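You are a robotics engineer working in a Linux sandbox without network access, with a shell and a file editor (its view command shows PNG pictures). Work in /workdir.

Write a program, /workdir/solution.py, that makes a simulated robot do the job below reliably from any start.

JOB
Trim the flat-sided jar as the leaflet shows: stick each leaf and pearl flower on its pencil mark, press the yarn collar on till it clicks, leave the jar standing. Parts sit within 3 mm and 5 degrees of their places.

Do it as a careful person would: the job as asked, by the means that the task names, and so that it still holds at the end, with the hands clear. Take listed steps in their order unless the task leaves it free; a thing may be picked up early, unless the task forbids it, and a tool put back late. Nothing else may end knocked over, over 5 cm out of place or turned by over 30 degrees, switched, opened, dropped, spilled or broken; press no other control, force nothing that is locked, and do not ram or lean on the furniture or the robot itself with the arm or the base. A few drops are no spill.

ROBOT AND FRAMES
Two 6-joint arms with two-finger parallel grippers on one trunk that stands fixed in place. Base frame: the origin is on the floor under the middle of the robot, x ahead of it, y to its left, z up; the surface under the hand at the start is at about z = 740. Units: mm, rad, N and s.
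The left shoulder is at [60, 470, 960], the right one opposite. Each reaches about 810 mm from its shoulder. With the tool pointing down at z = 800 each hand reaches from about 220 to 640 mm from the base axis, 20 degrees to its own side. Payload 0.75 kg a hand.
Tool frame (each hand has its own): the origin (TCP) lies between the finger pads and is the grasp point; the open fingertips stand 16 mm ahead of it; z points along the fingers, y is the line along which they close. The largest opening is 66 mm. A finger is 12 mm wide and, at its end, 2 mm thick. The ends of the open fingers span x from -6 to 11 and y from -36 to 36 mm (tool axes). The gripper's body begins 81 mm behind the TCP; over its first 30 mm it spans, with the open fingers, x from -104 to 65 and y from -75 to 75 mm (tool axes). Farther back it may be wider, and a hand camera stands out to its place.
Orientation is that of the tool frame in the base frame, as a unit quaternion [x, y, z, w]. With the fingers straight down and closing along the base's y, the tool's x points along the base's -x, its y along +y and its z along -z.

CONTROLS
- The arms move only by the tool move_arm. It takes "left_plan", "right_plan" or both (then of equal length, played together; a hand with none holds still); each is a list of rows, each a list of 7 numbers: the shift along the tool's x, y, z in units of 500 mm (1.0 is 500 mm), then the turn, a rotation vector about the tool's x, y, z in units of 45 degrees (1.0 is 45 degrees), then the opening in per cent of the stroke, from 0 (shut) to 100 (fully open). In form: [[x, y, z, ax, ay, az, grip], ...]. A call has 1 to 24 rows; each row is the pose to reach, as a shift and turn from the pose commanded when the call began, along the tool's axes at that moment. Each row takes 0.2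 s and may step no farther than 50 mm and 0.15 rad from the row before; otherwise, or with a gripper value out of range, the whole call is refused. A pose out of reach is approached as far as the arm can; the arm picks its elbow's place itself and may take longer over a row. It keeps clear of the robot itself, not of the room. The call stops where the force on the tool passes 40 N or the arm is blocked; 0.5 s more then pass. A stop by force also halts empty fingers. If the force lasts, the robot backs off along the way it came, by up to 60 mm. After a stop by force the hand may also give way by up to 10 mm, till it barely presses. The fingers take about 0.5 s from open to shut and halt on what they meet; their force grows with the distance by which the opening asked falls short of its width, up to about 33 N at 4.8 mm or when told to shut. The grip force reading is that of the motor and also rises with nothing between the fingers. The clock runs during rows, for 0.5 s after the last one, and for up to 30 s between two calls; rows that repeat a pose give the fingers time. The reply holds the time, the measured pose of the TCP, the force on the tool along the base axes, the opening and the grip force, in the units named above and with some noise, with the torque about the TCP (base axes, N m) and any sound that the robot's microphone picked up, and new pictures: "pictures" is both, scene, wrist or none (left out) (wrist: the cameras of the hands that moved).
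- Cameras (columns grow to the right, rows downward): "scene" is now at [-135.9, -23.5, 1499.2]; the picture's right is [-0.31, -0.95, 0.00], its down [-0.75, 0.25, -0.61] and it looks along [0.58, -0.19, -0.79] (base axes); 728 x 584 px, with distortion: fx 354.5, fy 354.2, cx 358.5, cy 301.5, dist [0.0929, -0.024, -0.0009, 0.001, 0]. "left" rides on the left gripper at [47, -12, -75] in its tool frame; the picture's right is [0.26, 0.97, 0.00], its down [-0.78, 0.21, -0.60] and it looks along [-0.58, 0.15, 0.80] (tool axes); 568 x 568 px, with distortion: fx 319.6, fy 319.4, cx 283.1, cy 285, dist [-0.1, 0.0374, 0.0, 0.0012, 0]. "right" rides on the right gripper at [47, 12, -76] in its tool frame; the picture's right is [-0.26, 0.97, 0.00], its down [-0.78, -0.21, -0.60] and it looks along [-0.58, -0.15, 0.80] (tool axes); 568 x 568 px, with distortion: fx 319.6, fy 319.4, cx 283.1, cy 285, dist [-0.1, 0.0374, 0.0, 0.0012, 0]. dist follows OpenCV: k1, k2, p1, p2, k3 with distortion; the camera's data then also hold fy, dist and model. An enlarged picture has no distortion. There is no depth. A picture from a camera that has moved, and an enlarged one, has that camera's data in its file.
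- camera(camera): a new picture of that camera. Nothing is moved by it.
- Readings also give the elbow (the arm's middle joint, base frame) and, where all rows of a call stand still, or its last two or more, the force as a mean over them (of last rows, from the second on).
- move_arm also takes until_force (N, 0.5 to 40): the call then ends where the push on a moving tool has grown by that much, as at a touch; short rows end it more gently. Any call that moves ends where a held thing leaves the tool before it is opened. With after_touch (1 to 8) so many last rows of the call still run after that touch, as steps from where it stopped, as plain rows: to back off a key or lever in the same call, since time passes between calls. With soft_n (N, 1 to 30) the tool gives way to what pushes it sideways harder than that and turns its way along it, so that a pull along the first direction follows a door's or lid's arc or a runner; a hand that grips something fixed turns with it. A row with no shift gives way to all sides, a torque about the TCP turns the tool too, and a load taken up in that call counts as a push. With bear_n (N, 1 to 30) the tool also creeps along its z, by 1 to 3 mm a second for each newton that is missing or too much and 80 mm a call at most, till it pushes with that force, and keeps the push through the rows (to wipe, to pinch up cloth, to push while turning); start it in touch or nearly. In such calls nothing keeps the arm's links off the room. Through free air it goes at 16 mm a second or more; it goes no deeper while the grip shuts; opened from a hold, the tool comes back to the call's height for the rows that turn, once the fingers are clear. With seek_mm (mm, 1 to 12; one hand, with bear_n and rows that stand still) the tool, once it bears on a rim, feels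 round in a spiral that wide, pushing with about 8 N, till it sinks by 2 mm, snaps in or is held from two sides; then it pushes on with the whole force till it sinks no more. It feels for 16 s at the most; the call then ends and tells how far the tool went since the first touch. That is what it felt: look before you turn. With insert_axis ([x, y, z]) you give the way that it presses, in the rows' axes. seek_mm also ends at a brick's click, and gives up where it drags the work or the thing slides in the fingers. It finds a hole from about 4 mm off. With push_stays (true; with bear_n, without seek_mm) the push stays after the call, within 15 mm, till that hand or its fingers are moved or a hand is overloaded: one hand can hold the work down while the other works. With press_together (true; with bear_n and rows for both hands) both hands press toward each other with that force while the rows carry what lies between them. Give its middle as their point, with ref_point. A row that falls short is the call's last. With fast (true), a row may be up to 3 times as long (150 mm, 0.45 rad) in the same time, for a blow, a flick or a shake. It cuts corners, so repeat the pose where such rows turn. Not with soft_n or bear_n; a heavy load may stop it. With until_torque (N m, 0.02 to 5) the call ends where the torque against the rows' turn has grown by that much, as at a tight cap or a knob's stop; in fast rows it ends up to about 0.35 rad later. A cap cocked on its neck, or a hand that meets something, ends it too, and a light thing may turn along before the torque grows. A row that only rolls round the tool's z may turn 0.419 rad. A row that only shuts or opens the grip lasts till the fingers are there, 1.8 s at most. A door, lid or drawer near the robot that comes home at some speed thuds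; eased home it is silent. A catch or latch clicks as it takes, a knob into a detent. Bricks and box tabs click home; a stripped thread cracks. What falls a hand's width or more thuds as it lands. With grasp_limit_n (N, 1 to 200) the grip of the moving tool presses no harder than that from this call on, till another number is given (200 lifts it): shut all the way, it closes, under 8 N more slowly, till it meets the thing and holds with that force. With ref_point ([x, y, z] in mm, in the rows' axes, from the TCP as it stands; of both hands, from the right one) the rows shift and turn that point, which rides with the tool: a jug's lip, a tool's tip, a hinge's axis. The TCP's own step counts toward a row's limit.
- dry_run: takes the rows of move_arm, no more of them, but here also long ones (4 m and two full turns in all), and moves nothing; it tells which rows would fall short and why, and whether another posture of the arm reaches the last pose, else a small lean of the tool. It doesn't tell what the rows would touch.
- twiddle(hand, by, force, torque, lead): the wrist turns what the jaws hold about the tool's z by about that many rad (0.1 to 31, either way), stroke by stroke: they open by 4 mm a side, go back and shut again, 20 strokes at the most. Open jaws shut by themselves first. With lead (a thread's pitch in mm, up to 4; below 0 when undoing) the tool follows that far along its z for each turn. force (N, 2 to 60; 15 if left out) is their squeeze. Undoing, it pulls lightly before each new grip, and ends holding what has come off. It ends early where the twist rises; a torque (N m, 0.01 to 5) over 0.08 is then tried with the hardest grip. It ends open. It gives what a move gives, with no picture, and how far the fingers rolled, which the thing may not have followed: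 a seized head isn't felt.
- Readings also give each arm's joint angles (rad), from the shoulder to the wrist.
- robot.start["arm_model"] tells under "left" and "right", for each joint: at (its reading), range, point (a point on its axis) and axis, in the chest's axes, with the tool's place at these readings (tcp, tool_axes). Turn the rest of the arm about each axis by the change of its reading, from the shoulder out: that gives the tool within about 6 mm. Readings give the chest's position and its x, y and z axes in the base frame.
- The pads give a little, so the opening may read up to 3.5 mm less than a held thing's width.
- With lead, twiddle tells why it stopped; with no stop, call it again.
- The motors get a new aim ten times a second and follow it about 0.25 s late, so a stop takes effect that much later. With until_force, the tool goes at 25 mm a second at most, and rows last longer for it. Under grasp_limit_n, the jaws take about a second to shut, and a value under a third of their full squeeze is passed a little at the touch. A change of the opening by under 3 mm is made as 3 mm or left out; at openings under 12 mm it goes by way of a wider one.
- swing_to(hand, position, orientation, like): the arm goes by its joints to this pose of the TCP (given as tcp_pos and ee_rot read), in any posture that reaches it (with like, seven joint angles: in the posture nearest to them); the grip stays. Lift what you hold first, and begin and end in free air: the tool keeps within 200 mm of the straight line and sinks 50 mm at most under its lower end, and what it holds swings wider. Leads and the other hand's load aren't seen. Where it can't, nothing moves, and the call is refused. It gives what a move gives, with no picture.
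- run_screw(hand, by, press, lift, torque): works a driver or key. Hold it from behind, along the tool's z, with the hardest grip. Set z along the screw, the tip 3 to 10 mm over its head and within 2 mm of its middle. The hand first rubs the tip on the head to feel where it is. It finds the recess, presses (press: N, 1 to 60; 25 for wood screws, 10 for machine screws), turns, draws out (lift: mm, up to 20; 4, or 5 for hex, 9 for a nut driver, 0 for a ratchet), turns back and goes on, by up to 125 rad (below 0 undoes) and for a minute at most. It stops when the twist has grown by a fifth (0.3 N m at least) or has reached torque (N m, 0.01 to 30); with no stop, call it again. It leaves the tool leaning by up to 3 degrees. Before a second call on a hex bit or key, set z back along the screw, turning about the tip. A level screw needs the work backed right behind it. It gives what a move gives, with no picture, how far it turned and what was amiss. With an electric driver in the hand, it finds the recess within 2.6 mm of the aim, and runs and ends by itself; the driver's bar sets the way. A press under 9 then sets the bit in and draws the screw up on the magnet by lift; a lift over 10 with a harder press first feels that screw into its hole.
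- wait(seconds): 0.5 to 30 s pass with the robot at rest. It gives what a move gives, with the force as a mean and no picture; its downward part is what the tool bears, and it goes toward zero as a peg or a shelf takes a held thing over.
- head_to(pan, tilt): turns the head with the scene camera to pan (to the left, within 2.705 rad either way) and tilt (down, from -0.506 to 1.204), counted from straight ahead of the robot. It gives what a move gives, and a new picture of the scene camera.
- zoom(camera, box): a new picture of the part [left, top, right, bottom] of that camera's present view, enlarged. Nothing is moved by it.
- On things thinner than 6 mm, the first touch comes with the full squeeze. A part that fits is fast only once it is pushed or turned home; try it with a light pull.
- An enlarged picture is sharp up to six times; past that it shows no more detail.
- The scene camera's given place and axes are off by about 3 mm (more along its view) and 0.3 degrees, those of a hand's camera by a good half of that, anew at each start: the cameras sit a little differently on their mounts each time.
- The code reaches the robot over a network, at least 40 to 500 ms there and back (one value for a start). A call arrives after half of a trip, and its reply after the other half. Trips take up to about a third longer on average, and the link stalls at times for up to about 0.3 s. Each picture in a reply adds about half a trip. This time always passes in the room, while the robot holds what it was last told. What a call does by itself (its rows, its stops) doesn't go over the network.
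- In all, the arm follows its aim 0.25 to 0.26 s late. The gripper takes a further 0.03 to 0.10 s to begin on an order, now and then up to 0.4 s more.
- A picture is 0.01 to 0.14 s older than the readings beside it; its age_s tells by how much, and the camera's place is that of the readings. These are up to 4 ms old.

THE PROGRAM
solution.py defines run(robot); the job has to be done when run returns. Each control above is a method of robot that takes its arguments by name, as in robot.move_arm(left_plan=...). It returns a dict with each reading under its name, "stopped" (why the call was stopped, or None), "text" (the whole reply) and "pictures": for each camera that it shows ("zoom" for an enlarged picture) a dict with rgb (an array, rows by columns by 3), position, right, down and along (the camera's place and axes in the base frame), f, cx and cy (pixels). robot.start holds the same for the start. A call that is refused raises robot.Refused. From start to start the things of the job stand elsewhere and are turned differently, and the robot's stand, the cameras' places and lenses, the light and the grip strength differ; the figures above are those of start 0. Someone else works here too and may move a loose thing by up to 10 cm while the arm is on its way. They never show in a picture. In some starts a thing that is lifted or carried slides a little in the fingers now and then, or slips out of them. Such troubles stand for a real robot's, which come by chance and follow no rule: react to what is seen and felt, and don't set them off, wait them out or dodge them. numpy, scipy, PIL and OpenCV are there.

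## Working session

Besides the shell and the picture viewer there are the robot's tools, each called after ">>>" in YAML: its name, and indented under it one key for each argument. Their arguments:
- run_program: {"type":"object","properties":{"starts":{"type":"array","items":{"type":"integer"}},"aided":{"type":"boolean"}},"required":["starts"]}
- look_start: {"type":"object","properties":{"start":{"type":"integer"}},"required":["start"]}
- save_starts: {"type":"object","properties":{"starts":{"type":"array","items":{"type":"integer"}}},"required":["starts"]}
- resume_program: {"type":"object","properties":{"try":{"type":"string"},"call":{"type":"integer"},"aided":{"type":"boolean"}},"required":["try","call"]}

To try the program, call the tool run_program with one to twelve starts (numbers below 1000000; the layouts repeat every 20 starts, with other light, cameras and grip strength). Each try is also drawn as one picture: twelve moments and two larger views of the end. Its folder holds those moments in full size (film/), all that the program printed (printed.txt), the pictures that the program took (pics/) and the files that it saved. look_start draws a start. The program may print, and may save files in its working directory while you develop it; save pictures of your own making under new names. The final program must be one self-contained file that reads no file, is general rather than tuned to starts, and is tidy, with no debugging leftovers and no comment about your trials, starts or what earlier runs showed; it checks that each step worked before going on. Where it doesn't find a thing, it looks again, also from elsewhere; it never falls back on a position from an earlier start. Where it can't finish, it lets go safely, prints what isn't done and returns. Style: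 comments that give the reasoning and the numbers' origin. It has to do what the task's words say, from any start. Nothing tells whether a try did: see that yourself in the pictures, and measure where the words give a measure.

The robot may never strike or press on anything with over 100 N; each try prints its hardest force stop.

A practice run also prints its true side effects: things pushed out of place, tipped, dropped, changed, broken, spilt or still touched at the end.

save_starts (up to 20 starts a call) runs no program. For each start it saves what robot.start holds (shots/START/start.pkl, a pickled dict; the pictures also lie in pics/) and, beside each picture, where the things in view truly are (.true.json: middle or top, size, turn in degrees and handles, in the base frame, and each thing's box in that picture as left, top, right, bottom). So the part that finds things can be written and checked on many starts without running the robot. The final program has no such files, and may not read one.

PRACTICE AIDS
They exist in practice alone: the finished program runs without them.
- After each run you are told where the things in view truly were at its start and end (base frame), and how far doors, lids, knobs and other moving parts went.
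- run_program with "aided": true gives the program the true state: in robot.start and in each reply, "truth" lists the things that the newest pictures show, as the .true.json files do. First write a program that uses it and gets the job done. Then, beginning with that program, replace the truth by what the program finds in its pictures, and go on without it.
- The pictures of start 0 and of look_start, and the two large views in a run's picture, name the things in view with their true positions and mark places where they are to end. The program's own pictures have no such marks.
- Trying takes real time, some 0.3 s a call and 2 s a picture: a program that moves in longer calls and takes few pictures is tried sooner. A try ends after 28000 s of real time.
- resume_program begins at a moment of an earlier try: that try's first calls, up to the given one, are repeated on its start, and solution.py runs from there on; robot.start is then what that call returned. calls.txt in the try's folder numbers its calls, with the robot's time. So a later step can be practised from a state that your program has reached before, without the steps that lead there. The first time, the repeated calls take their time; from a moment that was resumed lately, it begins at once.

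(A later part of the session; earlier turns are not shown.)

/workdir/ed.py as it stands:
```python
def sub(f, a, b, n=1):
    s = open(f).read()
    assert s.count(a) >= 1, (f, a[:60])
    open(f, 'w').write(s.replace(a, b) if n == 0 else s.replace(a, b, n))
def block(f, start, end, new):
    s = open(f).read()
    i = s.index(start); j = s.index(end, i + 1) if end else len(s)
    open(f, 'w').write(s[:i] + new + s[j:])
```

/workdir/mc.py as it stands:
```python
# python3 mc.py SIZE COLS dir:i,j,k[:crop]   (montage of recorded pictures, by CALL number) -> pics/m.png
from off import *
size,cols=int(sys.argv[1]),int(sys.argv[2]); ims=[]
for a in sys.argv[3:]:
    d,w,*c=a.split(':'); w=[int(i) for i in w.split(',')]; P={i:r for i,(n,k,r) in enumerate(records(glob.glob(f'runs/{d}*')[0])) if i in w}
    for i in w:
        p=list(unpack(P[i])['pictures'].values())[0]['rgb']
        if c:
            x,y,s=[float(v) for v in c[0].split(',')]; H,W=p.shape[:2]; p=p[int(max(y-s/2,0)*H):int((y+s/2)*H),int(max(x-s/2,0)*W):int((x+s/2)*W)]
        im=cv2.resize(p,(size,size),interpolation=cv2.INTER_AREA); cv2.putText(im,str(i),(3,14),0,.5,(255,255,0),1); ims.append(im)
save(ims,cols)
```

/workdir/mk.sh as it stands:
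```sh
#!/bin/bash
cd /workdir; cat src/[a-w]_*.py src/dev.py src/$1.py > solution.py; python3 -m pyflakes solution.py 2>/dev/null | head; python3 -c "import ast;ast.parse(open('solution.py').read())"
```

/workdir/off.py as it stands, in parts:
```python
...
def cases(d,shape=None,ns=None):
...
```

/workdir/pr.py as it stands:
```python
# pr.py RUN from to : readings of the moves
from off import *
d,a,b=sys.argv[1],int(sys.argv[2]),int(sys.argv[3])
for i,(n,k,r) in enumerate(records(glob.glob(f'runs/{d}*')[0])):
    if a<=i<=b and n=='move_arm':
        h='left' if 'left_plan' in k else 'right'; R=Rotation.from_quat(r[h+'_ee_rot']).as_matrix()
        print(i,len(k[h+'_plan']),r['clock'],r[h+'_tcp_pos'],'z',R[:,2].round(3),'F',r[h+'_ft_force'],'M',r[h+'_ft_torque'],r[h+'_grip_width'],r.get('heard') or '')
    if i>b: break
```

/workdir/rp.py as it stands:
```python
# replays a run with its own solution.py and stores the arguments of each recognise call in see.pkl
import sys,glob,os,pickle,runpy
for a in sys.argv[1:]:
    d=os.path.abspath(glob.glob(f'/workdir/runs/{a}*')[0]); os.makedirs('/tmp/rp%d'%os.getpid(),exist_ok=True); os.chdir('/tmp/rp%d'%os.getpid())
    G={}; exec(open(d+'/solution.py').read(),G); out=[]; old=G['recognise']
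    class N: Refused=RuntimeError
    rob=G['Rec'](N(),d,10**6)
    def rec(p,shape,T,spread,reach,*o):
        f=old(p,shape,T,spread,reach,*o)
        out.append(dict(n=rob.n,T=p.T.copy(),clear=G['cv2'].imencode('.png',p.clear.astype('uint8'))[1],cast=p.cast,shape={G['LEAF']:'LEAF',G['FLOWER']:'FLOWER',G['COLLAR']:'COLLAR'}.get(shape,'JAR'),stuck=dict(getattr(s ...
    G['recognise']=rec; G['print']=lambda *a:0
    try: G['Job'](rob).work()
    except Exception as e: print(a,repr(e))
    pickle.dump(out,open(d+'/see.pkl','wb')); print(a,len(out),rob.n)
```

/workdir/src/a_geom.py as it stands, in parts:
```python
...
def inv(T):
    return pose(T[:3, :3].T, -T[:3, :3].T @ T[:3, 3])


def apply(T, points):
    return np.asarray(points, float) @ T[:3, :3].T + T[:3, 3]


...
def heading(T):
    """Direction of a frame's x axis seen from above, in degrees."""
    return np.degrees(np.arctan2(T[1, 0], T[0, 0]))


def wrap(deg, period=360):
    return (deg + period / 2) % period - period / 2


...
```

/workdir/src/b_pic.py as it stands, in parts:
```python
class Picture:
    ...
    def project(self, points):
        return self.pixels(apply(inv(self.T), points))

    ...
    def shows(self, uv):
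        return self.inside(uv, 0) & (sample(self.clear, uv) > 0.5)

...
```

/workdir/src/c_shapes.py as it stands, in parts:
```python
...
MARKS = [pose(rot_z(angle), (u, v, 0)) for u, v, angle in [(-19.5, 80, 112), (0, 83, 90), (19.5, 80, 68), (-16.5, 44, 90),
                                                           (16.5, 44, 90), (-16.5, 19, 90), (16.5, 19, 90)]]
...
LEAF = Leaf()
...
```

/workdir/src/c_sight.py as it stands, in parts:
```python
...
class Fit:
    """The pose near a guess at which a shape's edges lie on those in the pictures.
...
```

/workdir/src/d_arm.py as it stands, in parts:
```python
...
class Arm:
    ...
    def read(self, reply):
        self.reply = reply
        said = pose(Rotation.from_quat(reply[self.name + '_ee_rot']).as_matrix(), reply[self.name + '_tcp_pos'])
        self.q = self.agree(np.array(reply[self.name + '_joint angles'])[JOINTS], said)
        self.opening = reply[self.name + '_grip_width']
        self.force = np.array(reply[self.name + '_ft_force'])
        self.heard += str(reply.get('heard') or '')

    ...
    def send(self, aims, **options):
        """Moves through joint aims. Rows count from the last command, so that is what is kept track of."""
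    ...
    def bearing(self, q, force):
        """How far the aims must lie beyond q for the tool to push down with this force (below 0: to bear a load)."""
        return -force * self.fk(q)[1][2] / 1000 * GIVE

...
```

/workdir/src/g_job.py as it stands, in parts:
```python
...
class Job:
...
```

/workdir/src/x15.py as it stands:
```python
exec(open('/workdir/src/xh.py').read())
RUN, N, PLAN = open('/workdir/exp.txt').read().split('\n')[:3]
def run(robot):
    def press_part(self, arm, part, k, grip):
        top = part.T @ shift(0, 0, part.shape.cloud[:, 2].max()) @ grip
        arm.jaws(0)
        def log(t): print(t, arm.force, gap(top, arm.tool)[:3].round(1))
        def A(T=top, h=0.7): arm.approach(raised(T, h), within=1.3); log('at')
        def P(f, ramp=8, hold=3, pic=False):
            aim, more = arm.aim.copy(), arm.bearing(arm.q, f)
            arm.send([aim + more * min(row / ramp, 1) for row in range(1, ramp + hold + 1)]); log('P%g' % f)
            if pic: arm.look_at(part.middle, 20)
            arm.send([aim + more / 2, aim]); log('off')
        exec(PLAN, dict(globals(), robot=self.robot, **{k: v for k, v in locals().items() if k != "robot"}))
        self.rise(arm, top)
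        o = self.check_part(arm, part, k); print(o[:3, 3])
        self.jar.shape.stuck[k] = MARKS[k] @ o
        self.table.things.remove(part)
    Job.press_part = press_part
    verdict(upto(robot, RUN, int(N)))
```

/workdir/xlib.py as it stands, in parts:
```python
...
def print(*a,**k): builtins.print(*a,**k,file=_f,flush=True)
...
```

```bash
cd /workdir && (python3 rp.py 039_start106 & python3 rp.py 039_start112 & wait) 2>&1 | tail -2; cat > t_creep.py <<'E'
from off import *
d=sys.argv[1]
for c,p,sh in cases(d,'JAR'):
    J=c['found']
    if J is None or J[2,2]<.9 or c['n']>int(sys.argv[2]): continue
    out=[]
    for k in range(3):
        if k in sh.stuck:
            T=J@sh.stuck[k]
            if not p.shows(p.project(apply(T,LEAF.cloud))[None]).all(): out.append(' '*24); continue
            f=Fit([p],LEAF,T,[1,1,.01,1e-4,1e-4,.05]); o=inv(J@MARKS[k])@f.T
            out.append('%5.2f %5.2f %5.1f (%.2f)'%(*o[:2,3],wrap(heading(o),180),f.share))
    if out: print(c['n'],' | '.join(out))
E
python3 t_creep.py 039_start106 400; echo; python3 t_creep.py 039_start112 300
```

```text
039_start112 117 559
039_start106 132 654
95 -1.12 -1.75  -0.8 (1.00)
100 -1.11 -1.83  -0.9 (1.00)
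111 -1.13 -1.84  -0.9 (1.00)
122 -0.81 -2.21  -2.5 (0.98) |  0.41 -1.45  -0.2 (1.00)
126                          |  0.37 -1.44  -0.1 (1.00)
135                          |  0.39 -1.47  -0.3 (1.00)
138 -1.60 -0.90  -0.6 (0.98) | -0.05 -1.37  -0.6 (1.00) |  0.96  0.33   0.0 (1.00)
150                          |                          |                         
154                          |                          |                         
163                          |                          |                         
172                          |                          |                         
177                          |                          |                         
186                          |                          |                         
198                          |                          |                         
205                          |                          |                         
210                          |                          |                         
216                          |                          |                         
226                          |                          |                         
236                          |                          |                         
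240                          |                          |                         
249                          |                          |                         
252                          |  0.17 -1.42   0.3 (1.00) |  1.65  0.28   0.5 (1.00)
305  0.37 -1.22   0.1 (0.98) |  1.85  0.49   1.1 (0.96)
348                          |                         
354  0.48 -1.49   0.6 (1.00) |  2.59  0.41   3.5 (0.96)
361                          |                         
366  0.44 -1.53   0.6 (1.00) |                         
375  0.53 -1.48   0.4 (1.00) |  2.58  0.43   3.4 (0.96)
385  0.00 -1.03  -0.8 (1.00) |  2.37  0.52   3.1 (1.00)
395 -0.14 -0.91  -0.3 (1.00) |  2.08  0.36   2.2 (1.00)
398 -0.31 -0.54   0.7 (1.00) |  0.01 -1.67  -1.0 (0.98) |                         

121  0.69 -1.56  -1.1 (0.98)
125  0.66 -1.55  -0.8 (0.98)
130  0.72 -1.58  -1.0 (1.00)
136  0.65 -1.57  -0.9 (0.96)
145  0.64 -1.61  -0.8 (0.98)
151  0.96 -0.23   0.4 (0.94)
161  0.90 -0.25   0.3 (0.98)
173  1.06 -2.04  -2.2 (1.00) |  0.92 -0.39  -0.4 (1.00)
179                          |  1.02 -0.39  -0.6 (0.98)
189                          |  0.98 -0.38  -0.3 (1.00)
192  0.89 -1.27   0.5 (1.00) |  0.72 -0.23  -1.0 (0.98) | -0.54  1.01  -0.1 (1.00)
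201                          |                          |                         
205                          |                          |                         
214                          |                          |                         
223                          |                          |                         
228                          |                          |                         
237                          |                          |                         
247                          |                          |                         
252                          |                          |                         
257                          |                          |                         
261                          |                          |                         
270                          |                          |                         
280                          |                          |                         
284                          |                          |                         
294                          |                          |                         
297                          |  1.45  0.62   3.2 (1.00) | -0.30  0.84   0.4 (0.98)
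```

```bash
cd /workdir && python3 - <<'E'
from ed import *
sub('src/x15.py',"RUN, N, PLAN = open('/workdir/exp.txt').read().split('\\n')[:3]","RUN, N, PLAN, *REST = open('/workdir/exp.txt').read().split('\\n')")
sub('src/x15.py',"    Job.press_part = press_part\n","    Job.press_part = press_part\n    open('/workdir/exp.txt', 'w').write('\\n'.join([RUN, N] + REST)); print(PLAN)\n")
E
./mk.sh x15; printf '039_start106\n75\nA(); P(7)\nA(h=0.3); P(7)\nA(h=1.1); P(7)\nA(h=0); P(9)\n' > exp.txt; python3 mc.py 400 3 039_start106:74,84,366,375,566,576:0.5,0.55,0.7
```

```text
(no output)
```

>>> resume_program:
  try: "039_start106"
  call: 75

```text
start 106: the program ran to its end; ended at 174 s after 22 calls; force stops 0; side effects: none; picture: runs/042_start106/film.png
truly, at the start (base frame, mm): flat-sided jar middle [455.0, 50.0, 804.0], turned -90.0 degrees; glitter leaf middle [341.0, 308.0, 772.0], turned -77.0 degrees; glitter leaf middle [405.0, 322.0, 772.0], turned -77.0 degrees; glitter leaf middle [468.0, 336.0, 772.0], turned -77.0 degrees; large pearl flower middle [389.0, -188.0, 773.0], turned -88.0 degrees; large pearl flower middle [464.0, -185.0, 773.0], turned -54.0 degrees; large pearl flower middle [466.0, -260.0, 773.0], turned -37.0 degrees; yarn collar middle [444.0, 439.0, 766.0], turned -30.0 degrees; flower board middle [436.0, -231.0, 755.0], turned -88.0 degrees; leaf board middle [397.0, 356.0, 755.0], turned -77.0 degrees
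truly, at the end (base frame, mm): flat-sided jar middle [418.0, -78.0, 804.0], turned 34.0 degrees; glitter leaf middle [411.0, -121.0, 742.0], turned 30.0 degrees; glitter leaf middle [405.0, 322.0, 772.0], turned -77.0 degrees; glitter leaf middle [469.0, 336.0, 772.0], turned -77.0 degrees; large pearl flower middle [464.0, -185.0, 773.0], turned -54.0 degrees; yarn collar middle [444.0, 439.0, 766.0], turned -30.0 degrees; flower board middle [436.0, -231.0, 755.0], turned -88.0 degrees; leaf board middle [398.0, 356.0, 755.0], turned -77.0 degrees; jar leaflet middle [676.0, -47.0, 873.0], turned -91.0 degrees
A(); P(7)
at [-0.3 -0.7  2.1] [-0.2 -0.1  1.9]
P7 [-2.1  2.9 11.1] [-0.6  0.7 -1.6]
off [-3.3  6.4  3.4] [-0.6  0.7 -1.6]
[-1.12 -1.55  0.44]
FELL {0} a part has come off the jar
```

>>> resume_program:
  try: "039_start106"
  call: 75

```text
start 106: the program ran to its end; ended at 172 s after 21 calls; force stops 0; side effects: none; picture: runs/043_start106/film.png
truly, at the start (base frame, mm): flat-sided jar middle [455.0, 50.0, 804.0], turned -90.0 degrees; glitter leaf middle [341.0, 308.0, 772.0], turned -77.0 degrees; glitter leaf middle [405.0, 322.0, 772.0], turned -77.0 degrees; glitter leaf middle [468.0, 336.0, 772.0], turned -77.0 degrees; large pearl flower middle [389.0, -188.0, 773.0], turned -88.0 degrees; large pearl flower middle [464.0, -185.0, 773.0], turned -54.0 degrees; large pearl flower middle [466.0, -260.0, 773.0], turned -37.0 degrees; yarn collar middle [444.0, 439.0, 766.0], turned -30.0 degrees; flower board middle [436.0, -231.0, 755.0], turned -88.0 degrees; leaf board middle [397.0, 356.0, 755.0], turned -77.0 degrees
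truly, at the end (base frame, mm): flat-sided jar middle [415.0, -78.0, 804.0], turned 34.0 degrees; glitter leaf middle [416.0, -110.0, 819.0], turned 34.0 degrees; glitter leaf middle [405.0, 322.0, 772.0], turned -77.0 degrees; glitter leaf middle [469.0, 336.0, 772.0], turned -77.0 degrees; large pearl flower middle [389.0, -188.0, 773.0], turned -88.0 degrees; yarn collar middle [444.0, 439.0, 766.0], turned -30.0 degrees; flower board middle [436.0, -231.0, 755.0], turned -88.0 degrees; jar leaflet middle [676.0, -47.0, 873.0], turned -91.0 degrees; leaf board middle [398.0, 356.0, 755.0], turned -77.0 degrees
A(h=0.3); P(7)
at [-1.6  1.5  1.7] [-0.3  0.3 -0.8]
P7 [-2.8  3.1 10.2] [-0.2  0.3 -1.6]
off [-4.   4.7  4.7] [-0.   0.3 -1.6]
[-1.16 -1.57  0.32]
ALL STUCK
```

>>> resume_program:
  try: "039_start106"
  call: 75

```text
start 106: the program ran to its end; ended at 171 s after 20 calls; force stops 0; side effects: none; picture: runs/044_start106/film.png
truly, at the start (base frame, mm): flat-sided jar middle [455.0, 50.0, 804.0], turned -90.0 degrees; glitter leaf middle [341.0, 308.0, 772.0], turned -77.0 degrees; glitter leaf middle [405.0, 322.0, 772.0], turned -77.0 degrees; glitter leaf middle [468.0, 336.0, 772.0], turned -77.0 degrees; large pearl flower middle [389.0, -188.0, 773.0], turned -88.0 degrees; large pearl flower middle [464.0, -185.0, 773.0], turned -54.0 degrees; large pearl flower middle [466.0, -260.0, 773.0], turned -37.0 degrees; yarn collar middle [444.0, 439.0, 766.0], turned -30.0 degrees; flower board middle [436.0, -231.0, 755.0], turned -88.0 degrees; leaf board middle [397.0, 356.0, 755.0], turned -77.0 degrees
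truly, at the end (base frame, mm): flat-sided jar middle [418.0, -77.0, 804.0], turned 34.0 degrees; glitter leaf middle [418.0, -109.0, 819.0], turned 34.0 degrees; glitter leaf middle [405.0, 322.0, 772.0], turned -77.0 degrees; glitter leaf middle [469.0, 336.0, 772.0], turned -77.0 degrees; large pearl flower middle [389.0, -188.0, 773.0], turned -88.0 degrees; yarn collar middle [444.0, 439.0, 766.0], turned -30.0 degrees; flower board middle [436.0, -231.0, 755.0], turned -88.0 degrees; jar leaflet middle [676.0, -47.0, 873.0], turned -91.0 degrees; leaf board middle [398.0, 356.0, 755.0], turned -77.0 degrees
A(h=1.1); P(7)
at [-0.2 -0.7  2.1] [0.3 0.4 1.6]
P7 [-3.1  4.6 11.9] [-0.2  1.3 -1.6]
off [-2.3  3.5  3.9] [-0.1  1.2 -1.5]
[-1.13 -1.56  0.46]
ALL STUCK
```

>>> resume_program:
  try: "039_start106"
  call: 75

```text
start 106: the program ran to its end; ended at 170 s after 19 calls; force stops 0; side effects: none; picture: runs/045_start106/film.png
truly, at the start (base frame, mm): flat-sided jar middle [455.0, 50.0, 804.0], turned -90.0 degrees; glitter leaf middle [341.0, 308.0, 772.0], turned -77.0 degrees; glitter leaf middle [405.0, 322.0, 772.0], turned -77.0 degrees; glitter leaf middle [468.0, 336.0, 772.0], turned -77.0 degrees; large pearl flower middle [389.0, -188.0, 773.0], turned -88.0 degrees; large pearl flower middle [464.0, -185.0, 773.0], turned -54.0 degrees; large pearl flower middle [466.0, -260.0, 773.0], turned -37.0 degrees; yarn collar middle [444.0, 439.0, 766.0], turned -30.0 degrees; flower board middle [436.0, -231.0, 755.0], turned -88.0 degrees; leaf board middle [397.0, 356.0, 755.0], turned -77.0 degrees
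truly, at the end (base frame, mm): flat-sided jar middle [416.0, -77.0, 804.0], turned 34.0 degrees; glitter leaf middle [417.0, -109.0, 819.0], turned 34.0 degrees; glitter leaf middle [405.0, 322.0, 772.0], turned -77.0 degrees; glitter leaf middle [469.0, 336.0, 772.0], turned -77.0 degrees; large pearl flower middle [389.0, -188.0, 773.0], turned -88.0 degrees; yarn collar middle [444.0, 439.0, 766.0], turned -30.0 degrees; flower board middle [436.0, -231.0, 755.0], turned -88.0 degrees; jar leaflet middle [676.0, -47.0, 873.0], turned -91.0 degrees; leaf board middle [398.0, 356.0, 755.0], turned -77.0 degrees
A(h=0); P(9)
at [1.1 0.1 1.4] [ 0.4 -0.9 -1.2]
P9 [ 1.6 -3.4 14.9] [ 0.3 -0.7 -1.5]
off [0.1 0.3 4.8] [ 0.3 -0.6 -1.4]
[-1.12 -1.53  0.49]
ALL STUCK
```

View /workdir/pics/m.png

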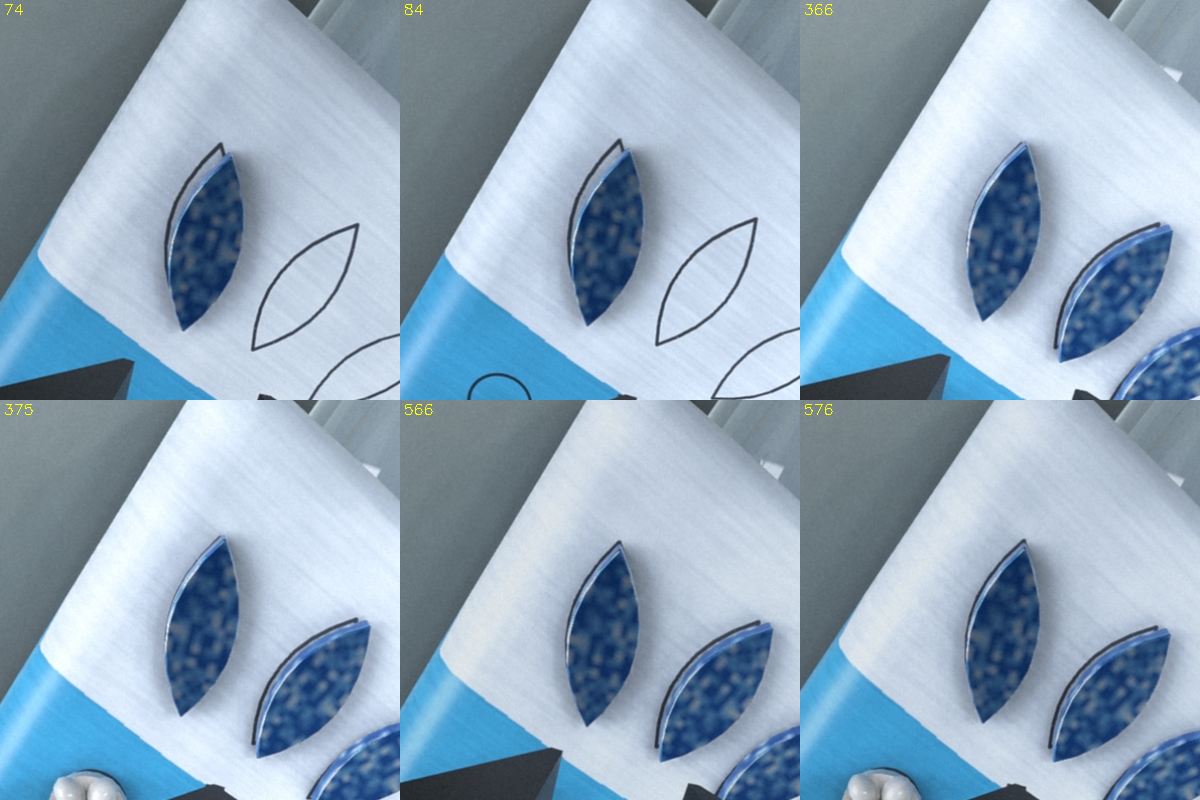

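```bash
cd /workdir && python3 pr.py 042_start106 75 80 | cut -c1-120; python3 - <<'E'
from ed import *
sub('src/x15.py',"        exec(PLAN,","""        S = {}
        def U(f, ramp=8, hold=3):
            S['aim'], S['unit'] = arm.aim.copy(), arm.bearing(arm.q, 1)
            arm.send([S['aim'] + S['unit'] * f * min(row / ramp, 1) for row in range(1, ramp + hold + 1)]); log('U%g' % f)
        def R(*fs): arm.send([S['aim'] + S['unit'] * f for f in fs]); log('R%g' % fs[-1])
        def L(a, b, n): R(*np.linspace(a, b, n))
        exec(PLAN,""")
E
./mk.sh x15; printf '042_start106\n77\nA(); U(7); R(3.5, 0)\nA(); U(7); R(7,7,7,7,7); R(-20,-20)\nA(); U(7); L(7,-1,12); L(-1,-5,12); L(-5,-9,12); L(-9,-13,12)\nA(); U(7); L(7,-13,24)\n' > exp.txt
```

```text
75 2 124.9 [354.5, -1.7, 849.0] z [-0.    0.03 -1.  ] F [-4.2, 5.8, 0.4] M [-0.14, -0.02, 0.01] 0.0 
76 8 137.3 [346.5, 3.2, 812.4] z [ 0.    0.02 -1.  ] F [1.3, -0.1, 1.4] M [0.07, -0.01, -0.03] 0.0 
77 8 139.6 [346.2, 4.1, 815.1] z [ 0.    0.01 -1.  ] F [-0.3, -0.7, 2.1] M [0.15, 0.03, -0.04] 0.0 
78 11 142.4 [345.8, 5.0, 811.6] z [-0.    0.02 -1.  ] F [-2.1, 2.9, 11.1] M [-0.07, -0.08, 0.01] 0.0 
79 2 143.4 [345.8, 5.0, 811.7] z [-0.01  0.02 -1.  ] F [-3.3, 6.4, 3.4] M [-0.09, -0.03, 0.0] 0.0 
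80 4 144.8 [356.6, 0.7, 853.8] z [ 0.    0.02 -1.  ] F [-5.0, 5.9, -0.7] M [-0.11, -0.03, -0.03] 0.0 
```

>>> resume_program:
  try: "042_start106"
  call: 77

```text
start 106: the program ran to its end; ended at 184 s after 18 calls; force stops 0; side effects: none; picture: runs/046_start106/film.png
truly, at the start (base frame, mm): flat-sided jar middle [455.0, 50.0, 804.0], turned -90.0 degrees; glitter leaf middle [341.0, 308.0, 772.0], turned -77.0 degrees; glitter leaf middle [405.0, 322.0, 772.0], turned -77.0 degrees; glitter leaf middle [468.0, 336.0, 772.0], turned -77.0 degrees; large pearl flower middle [389.0, -188.0, 773.0], turned -88.0 degrees; large pearl flower middle [464.0, -185.0, 773.0], turned -54.0 degrees; large pearl flower middle [466.0, -260.0, 773.0], turned -37.0 degrees; yarn collar middle [444.0, 439.0, 766.0], turned -30.0 degrees; flower board middle [436.0, -231.0, 755.0], turned -88.0 degrees; leaf board middle [397.0, 356.0, 755.0], turned -77.0 degrees
truly, at the end (base frame, mm): flat-sided jar middle [419.0, -78.0, 804.0], turned 34.0 degrees; glitter leaf middle [419.0, -110.0, 819.0], turned 34.0 degrees; glitter leaf middle [405.0, 322.0, 772.0], turned -77.0 degrees; glitter leaf middle [469.0, 336.0, 772.0], turned -77.0 degrees; large pearl flower middle [389.0, -188.0, 773.0], turned -88.0 degrees; yarn collar middle [444.0, 439.0, 766.0], turned -30.0 degrees; flower board middle [436.0, -231.0, 755.0], turned -88.0 degrees; jar leaflet middle [676.0, -47.0, 873.0], turned -91.0 degrees; leaf board middle [398.0, 356.0, 755.0], turned -77.0 degrees
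A(); U(7); R(3.5, 0)
at [-0.3 -0.7  2.1] [-0.2 -0.1  1.9]
U7 [-3.4  5.7 10.8] [-0.6  0.8 -1.7]
R0 [-2.9  3.9  6.7] [-0.6  0.8 -1.7]
[-1.14 -1.58  0.44]
ALL STUCK
```

```bash
cd /workdir; ls; wc -l src/*.py; cat exp.txt; cat src/x15.py; cat src/xh.py
```

```text
D.pkl
an1.py
an2.py
an3.py
an4.py
cam0.py
crop.py
e1.py
e2.py
e3.py
e4.py
e5.py
e6.py
ed.py
exp.txt
kin0.py
lg.sh
lx.sh
m1.txt
m2.txt
mc.py
mk.sh
mm.py
mock.py
mock2.py
mock3.py
mont.py
off.py
old
pics
pl1.py
pr.py
res.py
res2.py
rg.py
rp.py
runs
rx.py
shots
sl.py
solution.py
src
start0
starts.txt
t.py
t2.py
t3.py
t_bed.py
t_creep.py
t_ex.py
t_face.py
t_leaf.py
t_smoke.py
xlib.py
xvis.py
    79 src/a_geom.py
   147 src/b_pic.py
   158 src/c_shapes.py
   255 src/c_sight.py
   381 src/d_arm.py
    49 src/dev.py
   327 src/e_plan.py
   124 src/f_scene.py
   634 src/g_job.py
    48 src/x1.py
    51 src/x10.py
    16 src/x11.py
    25 src/x12.py
    39 src/x13.py
    28 src/x14.py
    27 src/x15.py
   101 src/x2.py
   117 src/x3.py
   119 src/x4.py
    26 src/x5.py
     2 src/x6.py
    30 src/x7.py
    14 src/x8.py
    26 src/x9.py
    30 src/xh.py
  2853 total
042_start106
77
A(); U(7); R(7,7,7,7,7); R(-20,-20)
A(); U(7); L(7,-1,12); L(-1,-5,12); L(-5,-9,12); L(-9,-13,12)
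A(); U(7); L(7,-13,24)
exec(open('/workdir/src/xh.py').read())
RUN, N, PLAN, *REST = open('/workdir/exp.txt').read().split('\n')
def run(robot):
    def press_part(self, arm, part, k, grip):
        top = part.T @ shift(0, 0, part.shape.cloud[:, 2].max()) @ grip
        arm.jaws(0)
        def log(t): print(t, arm.force, gap(top, arm.tool)[:3].round(1))
        def A(T=top, h=0.7): arm.approach(raised(T, h), within=1.3); log('at')
        def P(f, ramp=8, hold=3, pic=False):
            aim, more = arm.aim.copy(), arm.bearing(arm.q, f)
            arm.send([aim + more * min(row / ramp, 1) for row in range(1, ramp + hold + 1)]); log('P%g' % f)
            if pic: arm.look_at(part.middle, 20)
            arm.send([aim + more / 2, aim]); log('off')
        S = {}
        def U(f, ramp=8, hold=3):
            S['aim'], S['unit'] = arm.aim.copy(), arm.bearing(arm.q, 1)
            arm.send([S['aim'] + S['unit'] * f * min(row / ramp, 1) for row in range(1, ramp + hold + 1)]); log('U%g' % f)
        def R(*fs): arm.send([S['aim'] + S['unit'] * f for f in fs]); log('R%g' % fs[-1])
        def L(a, b, n): R(*np.linspace(a, b, n))
        exec(PLAN, dict(globals(), robot=self.robot, **{k: v for k, v in locals().items() if k != "robot"}))
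        self.rise(arm, top)
        o = self.check_part(arm, part, k); print(o[:3, 3])
        self.jar.shape.stuck[k] = MARKS[k] @ o
        self.table.things.remove(part)
    Job.press_part = press_part
    open('/workdir/exp.txt', 'w').write('\n'.join([RUN, N] + REST)); print(PLAN)
    verdict(upto(robot, RUN, int(N)))
class Cut(Exception): pass
def upto(robot, d, N):
    rec = Rec(robot, '/workdir/runs/' + d, N); job = Job(rec)
    def cut(f):
        def g(*a):
            if rec.n >= N: raise Cut
            f(*a)
        return g
    job.stick, job.press_collar = cut(job.stick), cut(job.press_collar)
    try: job.work()
    except Cut: pass
    del job.stick, job.press_collar
    return job
def over_part(job, k):
    arm = job.alone(job.arms[k > 2]); job.unstick(k); part = job.table.things[-1]
    P, grip = job.grip_for(arm, part, part.T); part.T = P
    arm.travel(hovering(P @ grip), OVER_PARTS)
    off = job.check_part(arm, part, k); arm.jaws(0)
    return arm, part, grip, off
def done(job, arm, part, k, T, off0, name):
    j0 = job.jar.T
    job.rise(arm, T); off = job.check_part(arm, part, k)
    print(name, k, 'part moved', (off[:2, 3] - off0[:2, 3]).round(1), round(wrap(heading(off) - heading(off0), part.shape.period), 1), 'jar moved', (gap(j0, job.jar.T)[[0, 1, 5]] * [1, 1, 57]).round(1))
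    job.jar.shape.stuck[k] = MARKS[k] @ off; job.table.things.remove(part)
def verdict(job):
    job.tip_jar()
    job.jar_views = (lambda f: lambda arm: f(arm)[:2] if arm is job.right else [])(job.jar_views)
    had = set(job.jar.shape.stuck)
    try: job.check_trim(); print('ALL STUCK')
    except Trouble as t: print('FELL', had - set(job.jar.shape.stuck), t)
```

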